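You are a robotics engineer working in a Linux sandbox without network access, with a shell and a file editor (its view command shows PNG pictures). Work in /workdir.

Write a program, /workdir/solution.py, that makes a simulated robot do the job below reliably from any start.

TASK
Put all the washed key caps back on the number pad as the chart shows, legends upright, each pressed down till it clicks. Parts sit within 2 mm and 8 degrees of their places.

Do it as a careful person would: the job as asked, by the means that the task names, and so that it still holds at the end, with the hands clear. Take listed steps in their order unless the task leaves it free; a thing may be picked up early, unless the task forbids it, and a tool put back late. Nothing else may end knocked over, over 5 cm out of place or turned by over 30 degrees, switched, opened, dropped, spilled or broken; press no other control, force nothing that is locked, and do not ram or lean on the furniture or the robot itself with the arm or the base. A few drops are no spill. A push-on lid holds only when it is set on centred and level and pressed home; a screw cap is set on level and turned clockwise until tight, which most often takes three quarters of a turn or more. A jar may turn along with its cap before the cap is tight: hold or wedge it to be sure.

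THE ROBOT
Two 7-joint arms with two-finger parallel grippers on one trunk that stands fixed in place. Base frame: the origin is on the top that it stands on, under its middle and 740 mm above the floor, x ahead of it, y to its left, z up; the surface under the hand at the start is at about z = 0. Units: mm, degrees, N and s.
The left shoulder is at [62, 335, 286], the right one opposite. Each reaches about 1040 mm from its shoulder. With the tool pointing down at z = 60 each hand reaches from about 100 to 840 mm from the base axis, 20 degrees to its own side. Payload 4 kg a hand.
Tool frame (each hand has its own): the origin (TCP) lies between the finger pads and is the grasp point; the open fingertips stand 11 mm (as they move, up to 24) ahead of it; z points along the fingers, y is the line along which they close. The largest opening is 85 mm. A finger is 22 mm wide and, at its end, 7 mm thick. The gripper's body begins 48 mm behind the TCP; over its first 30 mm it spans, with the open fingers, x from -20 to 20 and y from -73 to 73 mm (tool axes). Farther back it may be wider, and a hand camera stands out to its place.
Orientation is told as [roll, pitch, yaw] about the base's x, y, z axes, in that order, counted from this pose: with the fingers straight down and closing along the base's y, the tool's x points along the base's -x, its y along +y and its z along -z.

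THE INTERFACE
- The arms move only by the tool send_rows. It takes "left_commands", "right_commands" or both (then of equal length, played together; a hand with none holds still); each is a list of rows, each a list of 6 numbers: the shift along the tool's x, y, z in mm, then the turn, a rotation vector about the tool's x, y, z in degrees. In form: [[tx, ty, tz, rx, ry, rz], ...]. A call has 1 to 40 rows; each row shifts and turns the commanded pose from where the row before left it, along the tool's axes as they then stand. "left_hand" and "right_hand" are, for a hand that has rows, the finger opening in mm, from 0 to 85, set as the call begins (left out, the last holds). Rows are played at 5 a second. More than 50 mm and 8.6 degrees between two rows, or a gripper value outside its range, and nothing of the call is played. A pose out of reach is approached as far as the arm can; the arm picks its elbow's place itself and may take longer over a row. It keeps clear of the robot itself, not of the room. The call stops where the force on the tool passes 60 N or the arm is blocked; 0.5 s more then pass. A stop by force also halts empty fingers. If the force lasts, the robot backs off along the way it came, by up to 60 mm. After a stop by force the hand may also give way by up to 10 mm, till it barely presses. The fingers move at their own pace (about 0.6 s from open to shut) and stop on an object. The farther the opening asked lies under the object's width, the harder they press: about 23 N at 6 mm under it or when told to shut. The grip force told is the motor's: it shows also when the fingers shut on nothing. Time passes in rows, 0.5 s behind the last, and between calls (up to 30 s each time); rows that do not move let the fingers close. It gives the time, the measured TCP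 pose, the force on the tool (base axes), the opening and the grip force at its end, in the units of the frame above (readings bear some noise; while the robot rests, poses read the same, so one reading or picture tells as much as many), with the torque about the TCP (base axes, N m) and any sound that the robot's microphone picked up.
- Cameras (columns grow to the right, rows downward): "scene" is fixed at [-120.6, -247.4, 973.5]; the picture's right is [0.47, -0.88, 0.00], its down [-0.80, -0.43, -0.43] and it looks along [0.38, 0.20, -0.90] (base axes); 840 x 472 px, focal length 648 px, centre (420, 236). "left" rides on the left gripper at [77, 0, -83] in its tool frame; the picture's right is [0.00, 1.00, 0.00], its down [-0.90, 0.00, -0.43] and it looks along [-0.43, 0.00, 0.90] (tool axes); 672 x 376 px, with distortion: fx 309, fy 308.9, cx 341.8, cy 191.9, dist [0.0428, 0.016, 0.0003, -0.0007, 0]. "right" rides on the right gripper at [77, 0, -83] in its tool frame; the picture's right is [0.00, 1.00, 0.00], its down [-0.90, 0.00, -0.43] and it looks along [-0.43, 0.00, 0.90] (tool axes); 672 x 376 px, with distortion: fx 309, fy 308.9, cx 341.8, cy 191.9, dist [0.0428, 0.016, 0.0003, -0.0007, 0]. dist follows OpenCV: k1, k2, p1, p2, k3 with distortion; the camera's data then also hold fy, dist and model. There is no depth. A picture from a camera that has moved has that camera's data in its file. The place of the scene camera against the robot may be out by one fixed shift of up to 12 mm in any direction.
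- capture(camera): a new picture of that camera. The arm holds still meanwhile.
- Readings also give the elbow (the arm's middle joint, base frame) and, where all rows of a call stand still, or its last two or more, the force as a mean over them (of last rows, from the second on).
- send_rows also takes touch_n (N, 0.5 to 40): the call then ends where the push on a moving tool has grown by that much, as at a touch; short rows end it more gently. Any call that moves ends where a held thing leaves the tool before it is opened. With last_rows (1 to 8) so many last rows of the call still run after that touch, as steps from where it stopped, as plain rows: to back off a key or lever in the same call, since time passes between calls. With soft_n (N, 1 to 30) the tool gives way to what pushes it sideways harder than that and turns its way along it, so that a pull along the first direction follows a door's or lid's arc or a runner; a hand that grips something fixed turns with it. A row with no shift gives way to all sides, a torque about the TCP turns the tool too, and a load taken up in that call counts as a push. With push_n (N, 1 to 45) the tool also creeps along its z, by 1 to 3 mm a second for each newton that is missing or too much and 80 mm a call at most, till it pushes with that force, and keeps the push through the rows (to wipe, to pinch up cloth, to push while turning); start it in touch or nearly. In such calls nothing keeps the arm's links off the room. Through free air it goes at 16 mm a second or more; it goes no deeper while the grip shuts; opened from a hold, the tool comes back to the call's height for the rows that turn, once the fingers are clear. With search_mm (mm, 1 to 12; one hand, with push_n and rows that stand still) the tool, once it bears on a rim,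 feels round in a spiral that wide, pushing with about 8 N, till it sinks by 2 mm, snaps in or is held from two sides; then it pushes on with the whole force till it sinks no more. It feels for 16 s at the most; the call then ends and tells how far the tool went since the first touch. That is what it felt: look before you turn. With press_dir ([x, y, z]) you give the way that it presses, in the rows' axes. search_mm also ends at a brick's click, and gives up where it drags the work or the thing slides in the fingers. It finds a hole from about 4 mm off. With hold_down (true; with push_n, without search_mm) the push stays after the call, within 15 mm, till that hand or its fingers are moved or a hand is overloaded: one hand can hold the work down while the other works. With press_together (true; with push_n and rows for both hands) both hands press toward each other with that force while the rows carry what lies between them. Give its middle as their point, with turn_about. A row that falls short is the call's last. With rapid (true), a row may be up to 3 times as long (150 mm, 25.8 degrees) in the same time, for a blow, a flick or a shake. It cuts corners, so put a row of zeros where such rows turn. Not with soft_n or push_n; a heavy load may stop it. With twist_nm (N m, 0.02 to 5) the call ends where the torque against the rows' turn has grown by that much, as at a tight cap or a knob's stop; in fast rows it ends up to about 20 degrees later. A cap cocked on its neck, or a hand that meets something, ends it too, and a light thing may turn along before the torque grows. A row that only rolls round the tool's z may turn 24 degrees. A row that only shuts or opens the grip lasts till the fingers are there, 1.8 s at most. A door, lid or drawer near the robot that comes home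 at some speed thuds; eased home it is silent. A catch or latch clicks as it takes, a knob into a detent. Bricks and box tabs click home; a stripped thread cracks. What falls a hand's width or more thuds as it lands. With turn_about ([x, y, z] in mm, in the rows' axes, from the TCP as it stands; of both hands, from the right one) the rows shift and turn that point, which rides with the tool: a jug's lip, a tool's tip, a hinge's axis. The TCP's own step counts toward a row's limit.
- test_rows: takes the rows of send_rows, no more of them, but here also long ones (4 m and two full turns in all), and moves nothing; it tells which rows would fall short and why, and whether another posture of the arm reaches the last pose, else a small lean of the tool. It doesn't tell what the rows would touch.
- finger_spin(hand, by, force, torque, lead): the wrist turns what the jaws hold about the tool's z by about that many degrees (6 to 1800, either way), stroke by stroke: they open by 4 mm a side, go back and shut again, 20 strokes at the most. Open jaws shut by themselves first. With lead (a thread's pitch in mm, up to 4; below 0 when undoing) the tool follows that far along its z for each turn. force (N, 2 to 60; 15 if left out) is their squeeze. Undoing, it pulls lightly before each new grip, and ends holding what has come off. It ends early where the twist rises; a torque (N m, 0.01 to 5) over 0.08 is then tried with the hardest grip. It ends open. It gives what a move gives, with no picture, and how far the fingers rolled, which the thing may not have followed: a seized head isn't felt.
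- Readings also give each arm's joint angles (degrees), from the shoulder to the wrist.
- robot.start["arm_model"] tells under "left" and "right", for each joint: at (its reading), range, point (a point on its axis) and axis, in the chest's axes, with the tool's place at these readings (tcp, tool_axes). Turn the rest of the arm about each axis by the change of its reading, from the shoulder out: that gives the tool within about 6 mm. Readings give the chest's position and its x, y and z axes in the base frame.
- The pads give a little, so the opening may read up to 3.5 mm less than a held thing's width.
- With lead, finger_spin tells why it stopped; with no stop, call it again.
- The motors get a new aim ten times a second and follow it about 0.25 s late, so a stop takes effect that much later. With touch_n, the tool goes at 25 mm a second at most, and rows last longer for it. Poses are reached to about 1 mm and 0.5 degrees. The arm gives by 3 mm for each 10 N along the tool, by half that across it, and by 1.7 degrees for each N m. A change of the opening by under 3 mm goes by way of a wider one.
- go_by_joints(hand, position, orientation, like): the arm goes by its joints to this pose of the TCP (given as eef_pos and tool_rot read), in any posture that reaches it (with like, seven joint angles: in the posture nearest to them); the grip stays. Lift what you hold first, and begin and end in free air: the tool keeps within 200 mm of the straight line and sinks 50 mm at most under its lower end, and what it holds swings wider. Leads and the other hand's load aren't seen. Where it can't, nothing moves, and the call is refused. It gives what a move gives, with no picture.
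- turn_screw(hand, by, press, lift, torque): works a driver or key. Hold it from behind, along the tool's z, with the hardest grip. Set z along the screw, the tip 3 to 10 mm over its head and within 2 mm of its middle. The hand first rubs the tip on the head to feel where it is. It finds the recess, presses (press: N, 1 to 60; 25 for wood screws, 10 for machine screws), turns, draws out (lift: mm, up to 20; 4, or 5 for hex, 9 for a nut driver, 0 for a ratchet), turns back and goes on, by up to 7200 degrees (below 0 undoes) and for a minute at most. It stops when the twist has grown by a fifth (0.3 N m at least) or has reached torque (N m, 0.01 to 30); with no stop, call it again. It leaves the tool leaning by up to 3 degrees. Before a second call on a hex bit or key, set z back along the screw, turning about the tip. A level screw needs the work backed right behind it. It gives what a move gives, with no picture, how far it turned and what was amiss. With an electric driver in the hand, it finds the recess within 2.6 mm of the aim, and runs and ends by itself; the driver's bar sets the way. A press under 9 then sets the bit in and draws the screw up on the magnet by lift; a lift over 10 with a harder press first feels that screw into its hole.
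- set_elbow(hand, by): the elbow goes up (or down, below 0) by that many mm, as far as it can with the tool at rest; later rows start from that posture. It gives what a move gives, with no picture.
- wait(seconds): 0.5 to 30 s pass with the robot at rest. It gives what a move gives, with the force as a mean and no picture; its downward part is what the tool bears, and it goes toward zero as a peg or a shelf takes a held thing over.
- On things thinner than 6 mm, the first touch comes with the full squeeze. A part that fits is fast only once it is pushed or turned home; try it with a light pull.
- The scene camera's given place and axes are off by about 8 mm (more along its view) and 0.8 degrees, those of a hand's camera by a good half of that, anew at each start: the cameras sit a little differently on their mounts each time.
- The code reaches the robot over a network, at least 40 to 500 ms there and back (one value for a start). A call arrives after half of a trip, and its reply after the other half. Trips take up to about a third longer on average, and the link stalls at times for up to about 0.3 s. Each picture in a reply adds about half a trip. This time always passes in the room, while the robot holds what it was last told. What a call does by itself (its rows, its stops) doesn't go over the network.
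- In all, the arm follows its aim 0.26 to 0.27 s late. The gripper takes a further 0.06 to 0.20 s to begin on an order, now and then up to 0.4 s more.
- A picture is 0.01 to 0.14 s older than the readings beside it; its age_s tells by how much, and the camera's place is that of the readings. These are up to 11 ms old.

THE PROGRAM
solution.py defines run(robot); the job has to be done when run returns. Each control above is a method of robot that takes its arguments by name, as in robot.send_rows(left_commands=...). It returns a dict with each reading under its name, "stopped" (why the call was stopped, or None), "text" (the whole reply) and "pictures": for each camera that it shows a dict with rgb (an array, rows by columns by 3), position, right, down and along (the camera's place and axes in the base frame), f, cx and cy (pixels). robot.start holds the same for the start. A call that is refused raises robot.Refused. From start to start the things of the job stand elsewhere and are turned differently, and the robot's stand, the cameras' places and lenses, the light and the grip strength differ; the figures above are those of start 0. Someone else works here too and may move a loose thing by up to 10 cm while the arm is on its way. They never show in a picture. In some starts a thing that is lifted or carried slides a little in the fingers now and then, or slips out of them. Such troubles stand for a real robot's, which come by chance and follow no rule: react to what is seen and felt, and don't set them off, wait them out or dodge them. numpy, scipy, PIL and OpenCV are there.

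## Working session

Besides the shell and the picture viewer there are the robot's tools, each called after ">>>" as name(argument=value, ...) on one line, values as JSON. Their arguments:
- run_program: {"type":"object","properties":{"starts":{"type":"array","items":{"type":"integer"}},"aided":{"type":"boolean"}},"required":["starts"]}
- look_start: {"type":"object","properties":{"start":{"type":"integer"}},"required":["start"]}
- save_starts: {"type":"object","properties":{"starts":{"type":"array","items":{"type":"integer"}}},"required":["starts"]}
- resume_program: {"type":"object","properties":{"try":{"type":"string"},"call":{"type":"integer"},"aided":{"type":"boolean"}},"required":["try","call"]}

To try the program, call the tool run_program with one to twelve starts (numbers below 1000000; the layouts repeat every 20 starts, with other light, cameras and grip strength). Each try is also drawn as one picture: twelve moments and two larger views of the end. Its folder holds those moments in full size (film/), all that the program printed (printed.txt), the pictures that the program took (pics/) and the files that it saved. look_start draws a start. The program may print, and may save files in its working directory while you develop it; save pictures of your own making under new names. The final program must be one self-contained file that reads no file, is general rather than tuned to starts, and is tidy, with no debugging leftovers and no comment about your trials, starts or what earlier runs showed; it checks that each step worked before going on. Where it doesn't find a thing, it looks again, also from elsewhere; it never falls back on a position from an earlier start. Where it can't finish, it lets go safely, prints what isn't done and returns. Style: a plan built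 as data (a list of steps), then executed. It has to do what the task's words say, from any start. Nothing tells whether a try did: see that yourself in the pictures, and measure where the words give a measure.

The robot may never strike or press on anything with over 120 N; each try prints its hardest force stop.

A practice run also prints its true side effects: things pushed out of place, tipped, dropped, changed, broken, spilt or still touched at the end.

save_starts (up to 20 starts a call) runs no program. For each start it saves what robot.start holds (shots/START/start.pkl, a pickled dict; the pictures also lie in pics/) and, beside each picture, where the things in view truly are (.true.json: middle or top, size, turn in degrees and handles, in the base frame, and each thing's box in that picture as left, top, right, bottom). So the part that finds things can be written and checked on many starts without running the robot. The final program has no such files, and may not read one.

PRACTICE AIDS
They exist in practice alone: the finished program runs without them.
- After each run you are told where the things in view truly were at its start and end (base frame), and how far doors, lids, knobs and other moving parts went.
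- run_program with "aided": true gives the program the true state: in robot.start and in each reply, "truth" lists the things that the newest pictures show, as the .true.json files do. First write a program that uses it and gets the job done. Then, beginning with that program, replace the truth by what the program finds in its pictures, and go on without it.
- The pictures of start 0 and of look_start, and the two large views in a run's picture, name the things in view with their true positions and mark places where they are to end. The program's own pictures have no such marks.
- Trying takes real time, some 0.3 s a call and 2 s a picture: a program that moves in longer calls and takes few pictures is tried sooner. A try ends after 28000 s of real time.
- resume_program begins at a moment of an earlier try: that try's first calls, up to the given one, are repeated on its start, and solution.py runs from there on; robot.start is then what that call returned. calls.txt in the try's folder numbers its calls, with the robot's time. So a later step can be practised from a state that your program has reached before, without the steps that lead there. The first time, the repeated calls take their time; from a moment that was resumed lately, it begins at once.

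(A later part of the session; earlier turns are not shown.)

```bash
cd /workdir && cat parts/80_job.py
```

```text
# ---------------------------------------------------------------- the job

# yaw towards the arm's own side, lean, and how far ahead of the TCP the pad lies
CALIBRATION_VIEWS = [(20, 0, 100), (20, 22, 75), (110, 0, 65), (110, 25, 80),
                     (200, 0, 65), (200, -20, 75), (265, 20, 75), (265, 0, 65)]
# where the stem is tried, along the tool's x and y, when it lands on the rim
NUDGES = [(0, 0), (0, 0), (1.1, 0), (-1.1, 0), (0, 1.1), (0, -1.1)]
MOST_ROUNDS = 7


@dataclass(eq=False)
class Errand:
    """The work on one place where a cap may lie."""
    place: np.ndarray
    thorough: bool = False
    cap: Cap = None
    neighbours: list = field(default_factory=list)
    grip: Grip = None
    blocked: list = field(default_factory=list)     # tool poses that the fingers didn't get down to
    looks: int = 0


class Job:
    """The steps. Each raises Trouble if it didn't work, and may give further steps, to be taken next."""

    def __init__(self, robot):
        self.robot = robot
        self.arms = [Arm(robot, "left"), Arm(robot, "right")]
        self.active = None
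        self.room = Room(self.arms)
        self.pad = Pad(pose(position=(330, 0, RIM_HEIGHT)))
        self.mats, self.spots = [], np.zeros((0, 3))
        self.errands, self.vain, self.survey_eyes = [], [], []
        self.progress = []      # how many caps were on at each survey

    # ---- getting about

    def park(self, arm):
        self.travel(arm, tool_down([320, arm.outward * 600, 330], arm.outward * 90))
        arm.note_spine()

    def use(self, arm):
        """Only one arm works at a time; the other waits at its parking place."""
        if self.active not in (None, arm):
            self.park(self.active)
        self.active = arm

    def get_clear(self, arm):
        """Lifts the hand into free air, if it is below."""
        heights = np.arange(0, 150, 10)
        free = self.room.ease(arm, shifted(arm.aim, np.outer(heights, Z)), arm.gap) > -3
        if free.any() and not free[0]:
            arm.rise(heights[free.argmax()] + 3)

    def travel(self, arm, goal, opening=None):
        """Goes through free air. The fingers close before the way and open after it."""
        self.get_clear(arm)
        if opening is not None and opening < arm.opening:
            arm.grip(opening)
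        for tool in self.room.route(arm, goal):
            arm.swing(tool)
        if opening is not None and opening > arm.opening:
            arm.grip(opening)

    def reach_cost(self, arm, place):
        far = np.linalg.norm(place[:2] - arm.kinematics.shoulder[:2])
        return 3 * (arm is not self.active) + max(far - 560, 0) / 50

    def able_arms(self):
        """The arms that can be sent to look: a loaded one, or else those with known cameras."""
        return [arm for arm in self.arms if arm.load] or [arm for arm in self.arms if arm.calibrated] or self.arms

    def look_at(self, target, distance, others=(), facing=None):
        """A picture of the target, from another side than the other pictures and, if given, from that side."""
        options = []
        for arm in self.able_arms():
            tools, cost = self.room.viewpoints(arm, target, distance)
            sights = (tools @ arm.mount)[:, :3, 3] - target
            for view in others:
                cost += np.maximum(45 - angle_between(sights, view.eye - target), 0) / 5
            if facing is not None:
                cost += np.maximum(angle_between(sights, facing) - 30, 0) / 5
            cost += np.abs(arm.kinematics.solve(tools)[0] - arm.joints).max(1) / 120 + self.reach_cost(arm, target)
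            options += [(value, arm, tool) for value, tool in zip(cost, tools)]
        for _, arm, tool in sorted(options, key=lambda option: option[0])[:8]:
            try:
                self.use(arm)
                self.travel(arm, tool, None if arm.load else 85)
                return arm.look()
            except Trouble as trouble:
                print(f"Trying another view: {trouble}.")
        raise Trouble("no camera gets a view")

    # ---- learning the table

    def draw_back(self):
        """Takes both hands from wherever they start to their parking places."""
        for arm in self.arms:
            arm.rise(max(340 - arm.aim[2, 3], 0))
            arm.note_spine()
        for arm in sorted(self.arms, key=lambda arm: -arm.aim[1, 3] * arm.outward):
            self.park(arm)

    def pad_sightings(self):
        """Pictures that may show the pad, each taken when it is asked for."""
        yield View(self.robot.capture(camera="scene")["pictures"]["scene"])
        for aside in (0, 150, -150, 300, -300):
            yield self.look_at(self.pad.centre + aside * Y, 260)

    def find_pad(self):
        for view in self.pad_sightings():
            pad = Pad(self.pad.spot(view, 280)[1], self.pad.seated)
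            try:
                close = self.look_at(pad.centre, 190)
            except Trouble:
                continue
            score, pad.pose = pad.spot(close, 60)
            if pad.track([close]) if self.active.calibrated else score > 0.4:
                self.pad = pad
                return
        raise Trouble("the pad is not to be found")

    def feel_level(self, arm):
        """Touches the rims with the shut fingers, to learn how high the arm reads them."""
        self.use(arm)
        self.room.chart_line = self.pad.centre[0] + 110
        self.room.add_floor(box(self.pad.pose, (-150, -100, -1), (150, 60, 1)), 40)
        tool = tool_down(self.pad.centre + tip_ahead(0) * Z, arm.outward * 20)
        self.travel(arm, shifted(tool, LOOK_HEIGHT * Z), 0)
        error = arm.lower(shifted(tool, -8 * Z), 14, 1, force=2.5) - 8
        arm.rise(LOOK_HEIGHT + 20, opening=85)
        if abs(error) > 7:
            raise Trouble("the fingers don't meet the pad where it was seen")
        arm.set_level(error)

    def calibrate(self, arm):
        """Finds the hand camera's true place from pictures of the pad taken all round it."""
        self.use(arm)
        views = []
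        for yaw, lean, ahead in CALIBRATION_VIEWS:
            spin = turn(Z, arm.outward * yaw) @ TOOL_DOWN @ turn(Y, -lean)
            tools = pose(spin, self.pad.centre - np.array([(10, 0, ahead + more) for more in (0, 20, 40)]) @ spin.T)
            for tool in tools[self.room.ease(arm, tools, 85) > 0][:1]:
                self.travel(arm, tool, 85)
                views.append(arm.look())
        if len(views) < 4:
            raise Trouble(f"the {arm.side} camera gets too few views of the pad")
        self.pad.pose, arm.correction, arm.glow = calibrate_camera(views, self.pad)
        arm.calibrated = True

    def overview(self):
        """Pictures of all the table from above; later ones take in more of it, from other places."""
        more = 40 * min(len(self.progress), 3)
        cells = grid(np.arange(50 - more / 2, 531 + more / 2, 40), np.arange(-420 - more, 421 + more, 40), (0,))
        cells = cells + self.pad.centre[1] * Y
        stops = self.room.overview(self.able_arms(), cells, self.survey_eyes, 14 + more // 20)
        views = []
        while stops:
            costs = [1000 * (arm is not self.active) + np.abs(arm.kinematics.solve(tool[None])[0] - arm.joints)[0] @ [3, 2, 0, 2, 1, 1, 0.5]
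                     for arm, tool in stops]
            arm, tool = stops.pop(int(np.argmin(costs)))
            try:
                self.use(arm)
                self.travel(arm, tool, 85)
                views.append(arm.look().behind(thing.corners() for thing in self.room.stand))
            except Trouble as trouble:
                print(f"Leaving out a view: {trouble}.")
        if len(views) < 6:
            raise Trouble("the cameras get too few views of the table")
        self.survey_eyes += [view.eye for view in views]
        return views

    def survey(self):
        """Maps the table, and plans an errand to every place where a cap may lie."""
        views = self.overview()
        self.mats, self.spots = find_mats(views)
        self.room.set_floor(without_specks(find_floor(views, [self.pad.body(), *self.mats])))
        places = find_blobs(views, self.pad.body())
        free = standing_free(self.room.floor, places)
        tried = np.array([sum(np.linalg.norm(place - other) < 12 for other in self.vain) for place in places])
        doubt = 2 * (free < 0.5) + (free < 0.85) + tried
        order = np.lexsort((-self.active.outward * places[:, 1], np.maximum(doubt, 1) if not self.progress else doubt))
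        self.errands = [Errand(places[i], thorough=bool(self.progress)) for i in order
                        if doubt[i] <= 1 + len(self.progress) and free[i] > 0.15]
        self.progress.append(len(self.pad.seated))
        return [(self.examine, errand) for errand in self.errands] + [(self.inspect,)]

    # ---- one cap

    def surfaces(self, place):
        """The heights on which a cap may rest near the place."""
        mat = min([mat.aside(place) for mat in self.mats], default=np.inf)
        pad = self.pad.body().aside(place)
        out = [0] * bool(min(mat, pad) > -12)
        out += [MAT_HEIGHT, MAT_HEIGHT - SKIRT - CAP_TOP] * bool(mat < 20)
        return out + [RIM_HEIGHT - 7, RIM_HEIGHT - 2.5, RIM_HEIGHT, RIM_HEIGHT + SEATED + CAP_TOP] * bool(pad < 10)

    def best_loose(self, guesses):
        """The likeliest of the guesses that isn't a seated cap."""
        loose = [cap for cap in guesses if cap.name not in self.pad.seated
                 and all(self.pad.cap(name).box().distance(cap.centre) > 0 for name in self.pad.seated)]
        return max(loose, key=lambda cap: cap.score, default=Cap(SHAPES["square"], np.eye(4)))

    def identify(self, errand):
        """Looks at the errand's place from up to four sides, till a cap is plain. Also gives the pictures."""
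        place, surfaces = errand.place, self.surfaces(errand.place)
        views, facing = [self.look_at(place, 150)], None
        for count in (2, 3, 4):
            views.append(self.look_at(place, 150, views, facing))
            cap = self.best_loose(cap_guesses(views, place, surfaces))
            if count == 3 and not cap.name and cap.share < 0.58 and (errand.thorough or cap.score > 4):
                shapes = {SHAPES["square" if KEYS[name].shape == "square" else "wide"] for name in self.pad.free}
                guesses = leaning_guesses(views, [*place[:2], np.mean(surfaces) + 11], shapes)
                cap = max(cap, self.best_loose(guesses), key=lambda guess: guess.score + 1.5 * (guess is cap))
            if (cap.name and cap.sure) or cap.score < (count - 3 if errand.thorough else count):
                break
            if cap.sure:
                place, facing = cap.centre, cap.pose[:3, 2] if tilt_of(cap.pose) < 120 else None
        return settled(cap, surfaces), views

    def examine(self, errand):
        """Finds the cap at the errand's place and its neighbours, and plans what to do with it."""
        if errand not in self.errands or not self.pad.free:
            return None
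        errand.looks += 1
        cap, views = self.identify(errand)
        if not cap.sure or not (cap.name or standing_free(self.room.floor, cap.centre) > 0.5):
            self.vain.append(errand.place)
            self.errands.remove(errand)
            return None
        others = [other.place for other in self.errands if other is not errand]
        near = [place for place in others if 8 < cap.box().aside(place) < 45]
        guesses = [guess for place in near for guess in [self.best_loose(
            [other for other in cap_guesses(views, place, self.surfaces(place)) if cap.box().distance(other.centre) > 4])]]
        errand.cap, errand.neighbours = cap, [guess for guess in guesses if guess.sure]
        self.room.add_floor(cap.box(), 18)
        errand.grip = self.choose_grip(errand)
        if errand.grip.straight:
            return [(self.pick, errand), (self.insert, errand), (self.press, errand)]
        return [(self.pick, errand), (self.lay, errand), (self.examine, errand)]

    def clutter(self, errand):
        """Boxes for all low things but the errand's own cap."""
        places = [other.place for other in self.errands if errand.cap.box().distance(other.place) >= 45]
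        return [*self.pad.boxes(), *self.mats, *(cap.box() for cap in errand.neighbours),
                *(box(pose(position=place), (-14, -14, -13), (14, 14, 6)) for place in places)]

    def choose_grip(self, errand):
        """The best grip; one that suits the seat if it can be, and clear of furniture however high."""
        cap, boxes = errand.cap, self.clutter(errand)

        def cost(grip):
            tool = cap.pose @ grip.hold
            again = sum(turn_between(tool, other) < 25 for other in errand.blocked)
            spin = np.abs(grip.arm.kinematics.solve(tool[None])[0] - grip.arm.joints).max()
            return grip.cost + self.reach_cost(grip.arm, cap.centre) + spin / 200 + 6 * again

        for furniture, straight in itertools.product((FURNITURE, 55, 25), (True, False)):
            if not straight or (cap.name and len(errand.blocked) < 3):
                grips = list(find_grips(self.room, self.pad, cap, straight, boxes, furniture))
                if grips:
                    return min(grips, key=cost)
        self.errands.remove(errand)
        raise Trouble(f"there is no room to grip the cap {cap.name or 'at hand'} yet")

    def pick(self, errand):
        grip, arm = errand.grip, errand.grip.arm
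        self.use(arm)
        tool = errand.cap.pose @ grip.hold
        self.travel(arm, shifted(tool, grip.hover * Z), grip.opening)
        if grip.hover > LOOK_HEIGHT and arm.feel(arm.aim, grip.hover - LOOK_HEIGHT, 3, 5):
            errand.blocked.append(tool)
            raise Trouble("the hand met something on its way down")
        errand.cap = cap = find_again(arm.look(), errand.cap)
        tool = cap.pose @ grip.hold
        if arm.lower(tool, 10, 2) > 1.5:
            errand.blocked.append(tool)
            raise Trouble("the fingers met something on their way down")
        arm.grip(0)
        width = 2 * np.abs(grip.hold[:2, 1]) @ cap.shape.half
        if not -4.5 < arm.gap - width < 1.5:
            arm.grip(grip.opening)
            raise Trouble("the fingers didn't close on the cap")
        held = cap.moved(inverse(arm.tool))
        arm.load = held.moved(pose(position=-held.centre[1] * Y))
        self.errands = [other for other in self.errands if other is errand or cap.box().aside(other.place) > 8]
        arm.rise(grip.hover)
        self.check_hold(arm)

    def check_hold(self, arm):
        if not arm.holding:
            raise Trouble("the cap slipped out of the fingers")

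    def see_load(self, arm):
        """Measures how the cap sits in the fingers; gives the picture."""
        view = arm.look()
        self.check_hold(arm)
        arm.load = find_in_hand(view.uncovered(), arm.tool, arm.load.moved(arm.tool)).moved(inverse(arm.tool))
        return view.behind([arm.load.moved(arm.tool).corners(1.2)])

    def lay(self, errand):
        """Lays the held cap on a mat, as upright as the hold allows."""
        arm, opening = errand.grip.arm, errand.grip.opening
        boxes = self.clutter(errand)
        others = [errand.cap.centre] + [other.place for other in self.errands if other is not errand]
        spots = self.free_spots(others)
        for tool, hover in itertools.islice(find_layings(self.room, arm, spots, opening, boxes), 10):
            try:
                self.travel(arm, shifted(tool, hover * Z))
                break
            except Trouble:
                self.check_hold(arm)
        else:
            raise Trouble("there is no place to lay the cap")
        self.check_hold(arm)
        arm.lower(shifted(tool, -4 * Z), 14, 1.2, force=2.5)
        self.check_hold(arm)
        errand.place, errand.blocked = arm.load.moved(arm.tool).centre, []
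        self.let_go(arm, opening)
        arm.rise(hover)

    def free_spots(self, taken):
        """The places on the mats that are good to lay a cap on, the best first."""
        inside = np.array([-min(mat.aside(spot) for mat in self.mats) for spot in self.spots])
        apart = np.linalg.norm(self.spots[:, None, :2] - np.array(taken)[:, :2], axis=-1).min(1)
        return self.spots[np.argsort(-np.minimum(inside, 40) - np.minimum(apart, 60))[:8]]

    def let_go(self, arm, opening):
        arm.grip(opening)
        arm.load = None

    def insert(self, errand):
        """Sets the held cap's stem into its seat and lets go."""
        arm = errand.grip.arm
        self.travel(arm, over_seat(self.pad, arm.load, SEAT_HOVER))
        for nudge in NUDGES:
            view = self.see_load(arm)
            if not self.pad.track([view]):
                self.find_pad()
                self.travel(arm, over_seat(self.pad, arm.load, SEAT_HOVER))
                continue
            tool = over_seat(self.pad, arm.load) @ pose(position=[*nudge, 0])
            spare = apply(tool, finger_points(arm.gap))[:, 2].min() - (self.pad.centre[2] + SEATED + CAP_TOP)
            if lean_of(tool) > 15 or (spare < LEAST_DEPTH and self.pad.seated):
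                raise Trouble("the cap sits badly in the fingers")
            depth = np.clip(spare + 1, 3.5, 5.5)
            if arm.lower(shifted(tool, -depth * Z), depth + 2.5, 1) < depth - LEAST_DEPTH:
                self.check_hold(arm)
                self.let_go(arm, errand.grip.opening)
                errand.place = self.pad.cap(errand.cap.name).centre
                arm.rise(14)
                return
            arm.move(shifted(tool, SEAT_HOVER * Z))
        raise Trouble("the stem doesn't go into its seat")

    def press(self, errand):
        """Presses the cap home with the shut fingers, and looks at it."""
        arm, name = errand.grip.arm, errand.cap.name
        cap = self.pad.cap(name)
        level = turned_towards(arm.aim, arm.aim[:3, 2], -Z, arm.aim[:3, 3])
        tool = pose(level[:3, :3], [*cap.centre[:2], RIM_HEIGHT + SEATED + CAP_TOP + tip_ahead(0)])
        arm.move(shifted(tool, 11 * Z), opening=0)
        arm.feel(arm.aim, 13, 3, 1.5)
        home = False
        for force in (14, 22) if arm.tool[2, 3] - tool[2, 3] < 5 else ():
            home = home or arm.clicked
            if not home:
                arm.feel(arm.aim, 4 + force / 2, force, 1)
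        home = home or arm.clicked or arm.tool[2, 3] - tool[2, 3] < 0.7
        arm.move(shifted(tool, 45 * Z))
        if not home:
            raise Trouble(f"the cap {name} doesn't click")
        self.pad.seated.append(name)
        self.errands.remove(errand)
        if self.pad.check([arm.look()]).get(name):
            print(f"{name} is on.")
            return None
        return [(self.check_pad,)]

    # ---- checking and recovering

    def check_pad(self):
        """Looks the pad over, and plans errands to the seats that don't look as they should."""
        views = []
        for _ in range(2):
            views.append(self.look_at(self.pad.centre + 8 * Z, 165, views))
            if not self.pad.track(views[-1:]):
                self.find_pad()
                views = [self.active.look()]
        amiss = [name for name, right in self.pad.check(views).items() if not right]
        errands = [Errand(self.pad.cap(name, 8).centre, thorough=True) for name in amiss]
        for name in amiss:
            print(f"The seat of {name} doesn't look right.")
        self.errands += errands
        return [(self.examine, errand) for errand in errands]

    def inspect(self):
        """Ends a round: plans another while caps are missing and there is hope."""
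        stuck = self.progress[-3:].count(len(self.pad.seated)) == 3
        again = self.pad.free and not stuck and len(self.progress) < MOST_ROUNDS
        return [(self.check_pad,), (self.survey,)] if again else [(self.check_pad,)]

    def recover(self, action, errand):
        """The steps that follow when one of an errand's steps has failed."""
        arm = self.active
        again = [(self.examine, errand)] if errand.looks < 5 else []
        if arm.load and arm.holding and action != self.lay:
            return [(self.lay, errand), *again]
        if arm.load and arm.holding:
            return [(self.set_down, errand), *again]
        if arm.load:
            arm.load = None
            return [(self.check_pad,), *again]
        return again

    def set_down(self, errand):
        """Puts the held cap back where it was taken from."""
        arm, grip = errand.grip.arm, errand.grip
        tool = errand.cap.pose @ grip.hold
        self.travel(arm, shifted(tool, grip.hover * Z))
        arm.lower(tool, 14, 1.2, force=2.5)
        self.let_go(arm, grip.opening)
        arm.rise(grip.hover)

    def finish(self):
        """Lets go of whatever is still held, on what lies below, and parks the hand."""
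        arm = self.active
        if arm and arm.holding:
            arm.feel(arm.aim, arm.tip_height, 2.5, 3)
            self.let_go(arm, arm.gap + 9)
        if arm:
            self.park(arm)


def execute(job, plan):
    """Takes the steps in turn. A failed step of an errand ends that errand; any other is tried again."""
    plan, failures = deque(plan), 0
    while plan:
        action, *subjects = step = plan.popleft()
        try:
            further = action(*subjects) or []
        except Trouble as trouble:
            print(f"Trouble in the step {action.__name__}: {trouble}.")
            if subjects and isinstance(subjects[0], Errand):
                plan = deque(other for other in plan if subjects[0] not in other)
                further = job.recover(action, subjects[0])
            else:
                failures += 1
                if failures > 5:
                    return
                further = [step]
        plan.extendleft(reversed(further))


def run(robot):
    job = Job(robot)
    plan = [(job.draw_back,), (job.find_pad,)]
    plan += [(action, arm) for arm in job.arms for action in (job.feel_level, job.calibrate)]
    plan += [(job.survey,)]
    execute(job, plan)
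    execute(job, [(job.finish,)])
    print("Not on the pad: " + ", ".join(job.pad.free) if job.pad.free else "All caps are on the pad.")
```

```bash
cd /workdir && cat parts/00_head.py parts/05_keys.py parts/10_geom.py parts/20_view.py parts/60_arm.py
```

```text
"""Put the washed key caps back on the number pad.

Units are mm, degrees and N. Poses are 4 x 4 matrices, in the base frame unless
their name says otherwise. A cap's frame has its origin in the middle of its
bounding box, x to the right of the legend, y up the legend and z out of its top.
"""
import base64
import copy
import itertools
import zlib
from collections import deque
from dataclasses import dataclass, field, replace
from functools import cache, cached_property

import cv2
import numpy as np
from scipy.optimize import least_squares
from scipy.spatial.transform import Rotation


# ---------------------------------------------------------------- the chart

@dataclass(frozen=True)
class Key:
    column: float
    row: float          # counted from the back, where the green lamp is
    colour: str = "cream"
    shape: str = "square"


PITCH = 19.05
KEYS = {
    "Num Lock": Key(0, 0, "grey"), "/": Key(1, 0, "grey"),
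    "*": Key(2, 0, "grey"), "Back": Key(3, 0, "grey"),
    "7": Key(0, 1), "8": Key(1, 1), "9": Key(2, 1), "-": Key(3, 1, "grey"),
    "4": Key(0, 2), "5": Key(1, 2), "6": Key(2, 2), "+": Key(3, 2, "grey"),
    "1": Key(0, 3), "2": Key(1, 3), "3": Key(2, 3), "Enter": Key(3, 3.5, "blue", "tall"),
    "0": Key(0.5, 4, shape="wide"), "Del": Key(2, 4),
}


# ---------------------------------------------------------------- geometry

X, Y, Z = np.eye(3)
TOOL_DOWN = np.diag([-1.0, 1.0, -1.0])


class Trouble(Exception):
    """A step did not work out; the caller may look again and retry."""


def unit(v):
    return v / np.maximum(np.linalg.norm(v, axis=-1, keepdims=True), 1e-9)


def turn(axis, degrees):
    """Rotation matrices about one axis, for one angle or an array of them."""
    return Rotation.from_rotvec(np.multiply.outer(degrees, axis), degrees=True).as_matrix()


def pose(rotation=np.eye(3), position=(0, 0, 0)):
    rotation, position = np.asarray(rotation), np.asarray(position)
    out = np.zeros(np.broadcast_shapes(rotation.shape[:-2], position.shape[:-1]) + (4, 4))
    out[..., :3, :3], out[..., :3, 3], out[..., 3, 3] = rotation, position, 1
    return out


def twist(six):
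    """The pose made by a shift and a rotation vector."""
    six = np.asarray(six, float)
    return pose(Rotation.from_rotvec(six[..., 3:], degrees=True).as_matrix(), six[..., :3])


def untwist(T):
    spin = Rotation.from_matrix(T[..., :3, :3]).as_rotvec(degrees=True)
    return np.concatenate([T[..., :3, 3], spin], -1)


def inverse(T):
    return np.linalg.inv(T)


def apply(T, points):
    return points @ np.swapaxes(T[..., :3, :3], -1, -2) + T[..., None, :3, 3]


def shifted(T, by):
    return pose(position=by) @ T


def angle_between(a, b):
    return np.degrees(np.arccos(np.clip(np.sum(unit(a) * unit(b), -1), -1, 1)))


def tilt_of(T):
    return angle_between(T[..., :3, 2], Z)


def turn_between(a, b):
    return np.linalg.norm(untwist(inverse(a) @ b)[..., 3:], axis=-1)


def grid(*axes):
    """Every combination of the given values, one a row."""
    return np.stack(np.meshgrid(*axes, indexing="ij"), -1).reshape(-1, len(axes)).astype(float)


def tool_down(position, yaw):
    return pose(turn(Z, yaw) @ TOOL_DOWN, position)


def lean_of(tools):
    return 180 - tilt_of(tools)


def turned_towards(T, direction, goal, pivot, most=180):
    """The pose turned about the pivot, so that the direction comes nearer to the goal by so many degrees."""
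    spin = turn(unit(np.cross(direction, goal)), min(angle_between(direction, goal), most))
    return pose(spin, pivot - spin @ pivot) @ T


@dataclass
class Box:
    pose: np.ndarray
    half: np.ndarray

    def local(self, points):
        return (points - self.pose[:3, 3]) @ self.pose[:3, :3]

    def distance(self, points):
        beyond = np.abs(self.local(points)) - self.half
        return np.linalg.norm(np.maximum(beyond, 0), axis=-1) + np.minimum(beyond.max(-1), 0)

    def aside(self, points):
        """The distance seen from above, for a level box."""
        return (np.abs(self.local(points)) - self.half)[..., :2].max(-1)

    def corners(self):
        return apply(self.pose, grid((-1, 1), (-1, 1), (-1, 1)) * self.half)


def box(frame, low, high):
    low, high = np.array(low, float), np.array(high, float)
    return Box(frame @ pose(position=(low + high) / 2), (high - low) / 2)


@dataclass
class Post:
    """An upright cylinder that stands on the table."""
    centre: np.ndarray
    radius: float
    top: float

    def distance(self, points):
        return np.maximum(np.linalg.norm(points[..., :2] - self.centre, axis=-1) - self.radius, points[..., 2] - self.top)

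    def corners(self):
        ring = turn(Z, np.arange(0, 360, 30)) @ (self.radius * X) + [*self.centre, 0]
        return np.vstack([ring, ring + self.top * Z])


# ---------------------------------------------------------------- pictures

DIRECTIONS = 12


class View:
    """A picture and the camera that took it."""

    def __init__(self, picture, correction=np.eye(4), glow=0.0):
        self.rgb = picture["rgb"].astype(np.float32)
        self.gray = self.rgb.mean(2)
        axes = np.column_stack([picture["right"], picture["down"], picture["along"]])
        self.given = pose(Rotation.from_matrix(axes).as_matrix(), picture["position"])
        self.pose = self.given @ correction
        self.focal = np.array([picture["f"], picture.get("fy", picture["f"])])
        self.centre = np.array([picture["cx"], picture["cy"]])
        self.lens = picture.get("dist", np.zeros(5))
        self.glow = glow        # by how many pixels light things spread over dark ones
        self.covered = np.zeros(self.gray.shape, np.uint8)

    @property
    def eye(self):
        return self.pose[:3, 3]

    def project(self, points):
        q = (points - self.eye) @ self.pose[:3, :3]
        depth = np.maximum(q[..., 2], 1.0)
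        x, y = np.clip(q[..., 0] / depth, -3, 3), np.clip(q[..., 1] / depth, -3, 3)
        k1, k2, p1, p2, k3 = self.lens
        r2 = x * x + y * y
        gain = 1 + r2 * (k1 + r2 * (k2 + r2 * k3))
        u = x * gain + 2 * p1 * x * y + p2 * (r2 + 2 * x * x)
        v = y * gain + 2 * p2 * x * y + p1 * (r2 + 2 * y * y)
        return np.stack([u, v], -1) * self.focal + self.centre

    def scale(self, points):
        """Pixels for each mm, at the points."""
        return self.focal[0] / np.maximum((points - self.eye) @ self.pose[:3, 2], 1.0)

    def outline(self, corners):
        return cv2.convexHull(np.int32(np.rint(self.project(corners))))

    def behind(self, things):
        """The view with all that is covered which convex things hide; each is given by its corners."""
        view = copy.copy(self)
        view.covered = self.covered.copy()
        for corners in things:
            if ((corners - self.eye) @ self.pose[:3, 2]).min() > 15:
                cv2.fillConvexPoly(view.covered, self.outline(corners), 1)
        return view

    def uncovered(self):
        view = copy.copy(self)
        view.covered = np.zeros_like(self.covered)
        return view

    def clear(self, pixels):
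        """Whether the pixels lie well inside the picture and are not covered."""
        last = np.subtract(self.gray.shape[::-1], 1)
        index = np.clip(np.rint(pixels), 0, last).astype(int)
        return np.all((index > 2) & (index < last - 2), -1) & (self.covered[index[..., 1], index[..., 0]] == 0)

    def overlooks(self, points):
        """Whether the points show in the picture, and from well above."""
        sight = self.eye - points
        return self.clear(self.project(points)) & (np.linalg.norm(sight[..., :2], axis=-1) < 1.3 * sight[..., 2])

    def sample(self, points, image=None):
        """The picture's values at a two-dimensional array of points in the room."""
        return pixel_values(self.gray if image is None else image, self.project(points))

    @cached_property
    def slopes(self):
        """The products xx, xy and yy of the picture's slopes, relative to its brightness."""
        tones = cv2.GaussianBlur(np.log(self.rgb + 25), None, 0.8)
        dx, dy = (cv2.Sobel(tones, cv2.CV_32F, k, 1 - k) / 8 for k in (1, 0))
        return [cv2.GaussianBlur(part.mean(2), None, 0.5) for part in (dx * dx, dx * dy, dy * dy)]

    @cached_property
    def edges(self):
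        """For each direction and pixel, how clearly an edge with that normal passes, from 0 to 255."""
        xx, xy, yy = self.slopes
        angles = np.linspace(0, 2 * np.pi, DIRECTIONS, endpoint=False, dtype=np.float32)[:, None, None]
        energy = xx + yy + 1e-12
        aligned = np.maximum(((xx - yy) * np.cos(angles) + 2 * xy * np.sin(angles)) / energy, 0) ** 2
        return (255 * aligned * energy / (energy + 0.018 ** 2)).astype(np.uint8)


def pixel_values(image, pixels):
    return cv2.remap(image, pixels.astype(np.float32), None, cv2.INTER_CUBIC,
                     borderMode=cv2.BORDER_REPLICATE)


def edge_profiles(view, image, points, outward, along, reach):
    """How the picture changes across model edges, every quarter of a pixel.

    Gives the edges' pixels, their normals in the picture, the offsets along these
    and the fall of the picture's value at each offset.
    """
    pixels = view.project(points)
    tangent = unit(view.project(points + 0.1 * along) - pixels)
    normal = tangent[:, ::-1] * [-1, 1]
    side = np.sum((view.project(points + 0.1 * outward) - pixels) * normal, 1)
    normal *= np.where(side < 0, -1, 1)[:, None]
    steps = np.arange(-reach - 0.75, reach + 0.76, 0.25)
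    line = pixels[:, None] + steps[:, None] * normal[:, None]
    values = np.mean([pixel_values(image, line + k * tangent[:, None]) for k in (-1, 0, 1)], 0)
    return pixels, normal, steps[3:-3], values[:, :-6] - values[:, 6:]


def peak_offsets(steps, strength):
    """Where each row peaks, to a fraction of a step, and how high; 0 for a peak at its end."""
    best = strength.argmax(1)
    index, rows = np.clip(best, 1, len(steps) - 2), np.arange(len(strength))
    a, b, c = (strength[rows, index + k] for k in (-1, 0, 1))
    fraction = np.clip(0.5 * (a - c) / np.minimum(a - 2 * b + c, -1e-6), -1, 1)
    return steps[index] + fraction * (steps[1] - steps[0]), b * (best == index)


@dataclass
class Marks:
    """Points of a thing, and for each a line in a picture on which it was seen to lie."""
    view: View
    local: np.ndarray
    pixels: np.ndarray
    normals: np.ndarray
    weights: np.ndarray

    def misses(self, placed):
        return np.sum((self.view.project(apply(placed, self.local)) - self.pixels) * self.normals, -1)


def align(measure, placed, prior, reaches):
    """Fits a pose to the marks that measure(pose, reach) finds within each reach in turn.

    prior(poses) gives further errors, each in units of its spread.
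    """
    probes = twist(np.vstack([np.zeros(6), 0.01 * np.eye(6)]))
    for reach in reaches:
        found = measure(placed, reach)
        weights = np.concatenate([marks.weights for marks in found])
        for _ in range(3):
            errors = np.hstack([marks.misses(placed @ probes) for marks in found] + [prior(placed @ probes)])
            miss, slope = errors[0], (errors[1:] - errors[0]) / 0.01
            trust = np.ones(len(miss))
            trust[:len(weights)] = 2 * weights / (1 + (miss[:len(weights)] / (0.3 + reach / 2)) ** 2)
            step = np.linalg.solve(slope * trust @ slope.T + 0.02 * np.eye(6), slope * trust @ miss)
            placed = placed @ twist(-step)
    return placed


def near_pose(expected, spread, axes=np.eye(3)):
    """A prior that holds a pose near the expected one, with spreads along and about the given axes."""
    def prior(placed):
        change = pose(placed[..., :3, :3] @ expected[:3, :3].T, placed[..., :3, 3] - expected[:3, 3])
        return untwist(change) @ np.kron(np.eye(2), axes) / spread
    return prior


# ---------------------------------------------------------------- the arms

class Kinematics:
    """An arm's joint angles for a tool pose, with the elbow as high as it goes."""

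    def __init__(self, model, chest):
        points, axes = np.array(model["point"]), np.array(model["axis"])
        tool = pose(np.array(model["tool_axes"]).T, model["tcp"])
        for i, reading in enumerate(model["at"]):
            back = turn(unit(axes[i]), -reading)
            back = pose(back, points[i] - back @ points[i])
            points[i + 1:], axes[i + 1:] = apply(back, points[i + 1:]), axes[i + 1:] @ back[:3, :3].T
            tool = back @ tool
        self.signs = np.sign(axes.sum(1))
        self.shoulder = np.array([*points[0, :2], points[1, 2]]) + chest
        self.upper, self.fore, self.hand = np.diff([*points[[1, 3, 5], 2], tool[2, 3]])
        self.tool_at_zero = tool[:3, :3]

    def solve(self, tools):
        """Joint angles, and the margin in degrees to an awkward posture."""
        wrist = tools[:, :3, 3] - self.hand * tools[:, :3, 2]
        line = wrist - self.shoulder
        span = np.linalg.norm(line, axis=1)
        a, b = self.upper, self.fore
        cos_bend = (span ** 2 - a * a - b * b) / (2 * a * b)
        bend = np.degrees(np.arccos(np.clip(cos_bend, -1, 1)))
        lead = np.degrees(np.arccos(np.clip((span ** 2 + a * a - b * b) / (2 * a * span), -1, 1)))
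        heading = np.degrees(np.arctan2(line[:, 1], line[:, 0]))
        lean = angle_between(line, Z) - lead
        forearm = turn(Z, heading) @ turn(Y, lean + bend)
        rest = forearm.transpose(0, 2, 1) @ tools[:, :3, :3] @ self.tool_at_zero.T
        roll = np.degrees(np.arctan2(rest[:, 1, 2], rest[:, 0, 2]))
        nod = angle_between(rest[:, :, 2], Z)
        spin = np.degrees(np.arctan2(rest[:, 2, 1], -rest[:, 2, 0]))
        joints = np.column_stack([heading, lean, 0 * lean, bend, roll, nod, spin]) * self.signs
        margin = np.min([143.5 - bend, bend - 15, lean, nod - 6, 112 - nod,
                         125 - np.abs(roll), 168 - np.abs(spin), 150 - np.abs(heading)], 0)
        return joints, margin

    def place(self, joints):
        """Tool poses, elbows and wrists for rows of joint angles."""
        turns = [turn(axis, angles) for axis, angles in zip((Z, Y, Z, Y, Z, Y, Z), (joints * self.signs).T)]
        frames = list(itertools.accumulate(turns, np.matmul))
        elbow = self.shoulder + self.upper * frames[1][:, :, 2]
        wrist = elbow + self.fore * frames[3][:, :, 2]
        return pose(frames[6] @ self.tool_at_zero, wrist + self.hand * frames[6][:, :, 2]), elbow, wrist


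def tip_ahead(gap):
    """How far the fingertips stand ahead of the TCP."""
    return np.interp(gap, (0, 16, 30, 50, 85), (24.0, 24.2, 23.6, 21.1, 11.0))


def finger_points(gap):
    """Points on the last 30 mm of both fingers, in the tool's frame."""
    ends = grid(np.linspace(-11, 11, 7), (0, 3.5, 7), (0,))
    sides = grid((-11, -4, 4, 11), (0, 7), (-5, -10, -16, -23, -30))
    backs = grid((-8, 0, 8), (13,), (-8, -16, -26))
    one = np.vstack([ends, sides, backs]) + [0, gap / 2, tip_ahead(gap)]
    return np.vstack([one, one * [1, -1, 1]])


def finger_hulls(gap):
    """The corners of two hulls that hold the fingers, in the tool's frame."""
    half = gap / 2
    one = np.vstack([grid((-12, 12), (half - 0.5, half + 9), (tip_ahead(gap) + 1,)),
                     grid((-20, 20), (max(half - 12, 0), half + 38), (-32,))])
    return np.array([one, one * [1, -1, 1]])


def hand_balls(gap):
    """Balls (x, y, z, radius) that hold the knuckles, the camera and the wrist, in the tool's frame."""
    half = gap / 2
    knuckles = [(0, half + 10, -22, 17), (0, half + 20, -32, 17), (0, min(half + 32, 58), -50, 19),
                (0, min(half + 42, 58), -70, 19), (0, 20, -75, 24)]
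    body = [(0, 0, -125, 46), (-42, 0, -105, 24), (82, 0, -103, 24), (55, 0, -120, 14),
            (55, 22, -165, 32), (55, -22, -165, 32), (0, 0, -180, 48), (0, 0, -240, 50), (0, 0, -310, 58)]
    return np.vstack([knuckles, np.multiply(knuckles, [1, -1, 1, 1]), body]).astype(float)


def between(a, b, step=40.0):
    """Tool poses on the straight way from a (left out) to b, one for each row of a move."""
    way = untwist(inverse(a) @ b)
    count = int(max(np.linalg.norm(way[:3]) / step, np.linalg.norm(way[3:]) / 7.5)) + 1
    return a @ twist(np.linspace(0, way, count + 1)[1:])


class Arm:
    """One arm with its gripper and camera."""

    def __init__(self, robot, side):
        self.robot, self.side, self.reading = robot, side, robot.start
        self.kinematics = Kinematics(robot.start["arm_model"][side], robot.start["chest position"])
        self.outward = np.sign(self.kinematics.shoulder[1])
        self.level = 0.0                # how much too high the tool's place reads
        self.correction, self.glow = np.eye(4), 0.0
        self.calibrated = False
        self.aim, self.opening = self.tool, round(self.gap)
        self.load = None                # the held cap, in the tool's frame
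        self.mounts = [untwist(inverse(self.tool) @ View(robot.start["pictures"][side]).given)]
        self.note_spine()

    def read(self, name):
        return np.array(self.reading[f"{self.side}_{name}"], float)

    @property
    def tool(self):
        spin = Rotation.from_euler("xyz", self.read("tool_rot"), degrees=True).as_matrix()
        return pose(spin @ TOOL_DOWN, self.read("eef_pos") - self.level * Z)

    @property
    def mount(self):
        """The camera's pose in the tool's frame."""
        return twist(np.median(self.mounts, 0)) @ self.correction

    @property
    def gap(self):
        return float(self.read("finger_gap"))

    @property
    def joints(self):
        return self.read("joint angles")

    @property
    def holding(self):
        return self.opening == 0 and self.gap > 6

    @property
    def clicked(self):
        return "click" in self.reading["text"]

    @property
    def tip_height(self):
        return self.tool[2, 3] - tip_ahead(self.gap)

    def note_spine(self):
        """Notes points along the links and the hand, where the arm waits while the other works."""
        wrist = self.aim[:3, 3] - self.kinematics.hand * self.aim[:3, 2]
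        joints = [self.kinematics.shoulder, self.read("elbow"), wrist, self.aim[:3, 3]]
        self.spine = np.vstack([np.linspace(a, b, 6) for a, b in itertools.pairwise(joints)])

    def set_level(self, error):
        self.level += error
        self.aim = shifted(self.aim, -error * Z)

    def look(self):
        """A picture from the hand's camera, with the fingers and what they hold covered."""
        picture = self.robot.capture(camera=self.side)["pictures"][self.side]
        view = View({**picture, "position": np.subtract(picture["position"], self.level * Z)}, self.correction, self.glow)
        self.mounts.append(untwist(inverse(self.tool) @ view.given))
        held = [self.load.moved(self.tool).corners(1.2)] if self.load else []
        return view.behind([*apply(self.tool, finger_hulls(self.gap)), *held])

    def follow(self, tools, opening=None, **options):
        """Sends the tool through the poses; tells whether it got to the last one."""
        if opening is not None:
            self.opening = options[f"{self.side}_hand"] = float(opening)
        for first in range(0, len(tools), 40):
            part = np.array(tools[first:first + 40])
            rows = untwist(inverse(np.concatenate([[self.aim], part[:-1]])) @ part)
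            self.reading = self.robot.send_rows(**{f"{self.side}_commands": rows.tolist()}, **options)
            if self.reading["stopped"] or "out of reach" in self.reading["text"]:
                self.aim = self.tool
                return False
            self.aim = part[-1]
        return True

    def move(self, *tools, **options):
        """Goes straight to each of the poses in turn."""
        way = [between(a, b) for a, b in itertools.pairwise([self.aim, *tools])]
        if not self.follow(np.concatenate(way), **options):
            raise Trouble(f"the {self.side} arm stopped on its way ({self.reading['stopped']})")

    def rise(self, by, **options):
        self.move(shifted(self.aim, by * Z), **options)

    def grip(self, opening):
        self.follow([self.aim] * 3, opening)

    def feel(self, start, by, force, step):
        """Goes down from start by so much, in rows of that step; tells whether it touched something."""
        way = [*between(self.aim, start), *between(start, shifted(start, -by * Z), step)]
        touched = not self.follow(way, touch_n=force)
        if touched:
            self.aim = shifted(start, (self.tool[2, 3] - start[2, 3]) * Z)
        return touched

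    def lower(self, tool, last, step, force=3):
        """Feels its way straight down to the pose; gives how far over it the tool stopped.

        Before the last mm it makes up for what the tool is seen to lag behind sideways.
        """
        above = self.aim[2, 3] - tool[2, 3]
        if not self.feel(shifted(tool, above * Z), above - last, force, 5):
            lag = (self.aim - self.tool)[:3, 3] * [1, 1, 0]
            self.feel(shifted(self.aim, 0.7 * lag), last, force, step)
        return self.tool[2, 3] - tool[2, 3]

    def swing(self, tool):
        """Goes by the joints to the pose, in the posture that the plans assume."""
        joints = self.kinematics.solve(tool[None])[0][0]
        angles = Rotation.from_matrix(tool[:3, :3] @ TOOL_DOWN).as_euler("xyz", degrees=True)
        try:
            self.reading = self.robot.go_by_joints(hand=self.side, position=(tool[:3, 3] + self.level * Z).tolist(),
                                                   orientation=angles.tolist(), like=joints.tolist())
        except self.robot.Refused:
            count = int(np.abs(joints - self.joints).max() / 12) + 3
            self.move(*self.kinematics.place(np.linspace(self.joints, joints, count)[1:-1])[0], tool)
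            return
        self.aim = self.tool if self.reading["stopped"] else tool
        if self.reading["stopped"]:
            raise Trouble(f"the {self.side} arm stopped on its way ({self.reading['stopped']})")
```

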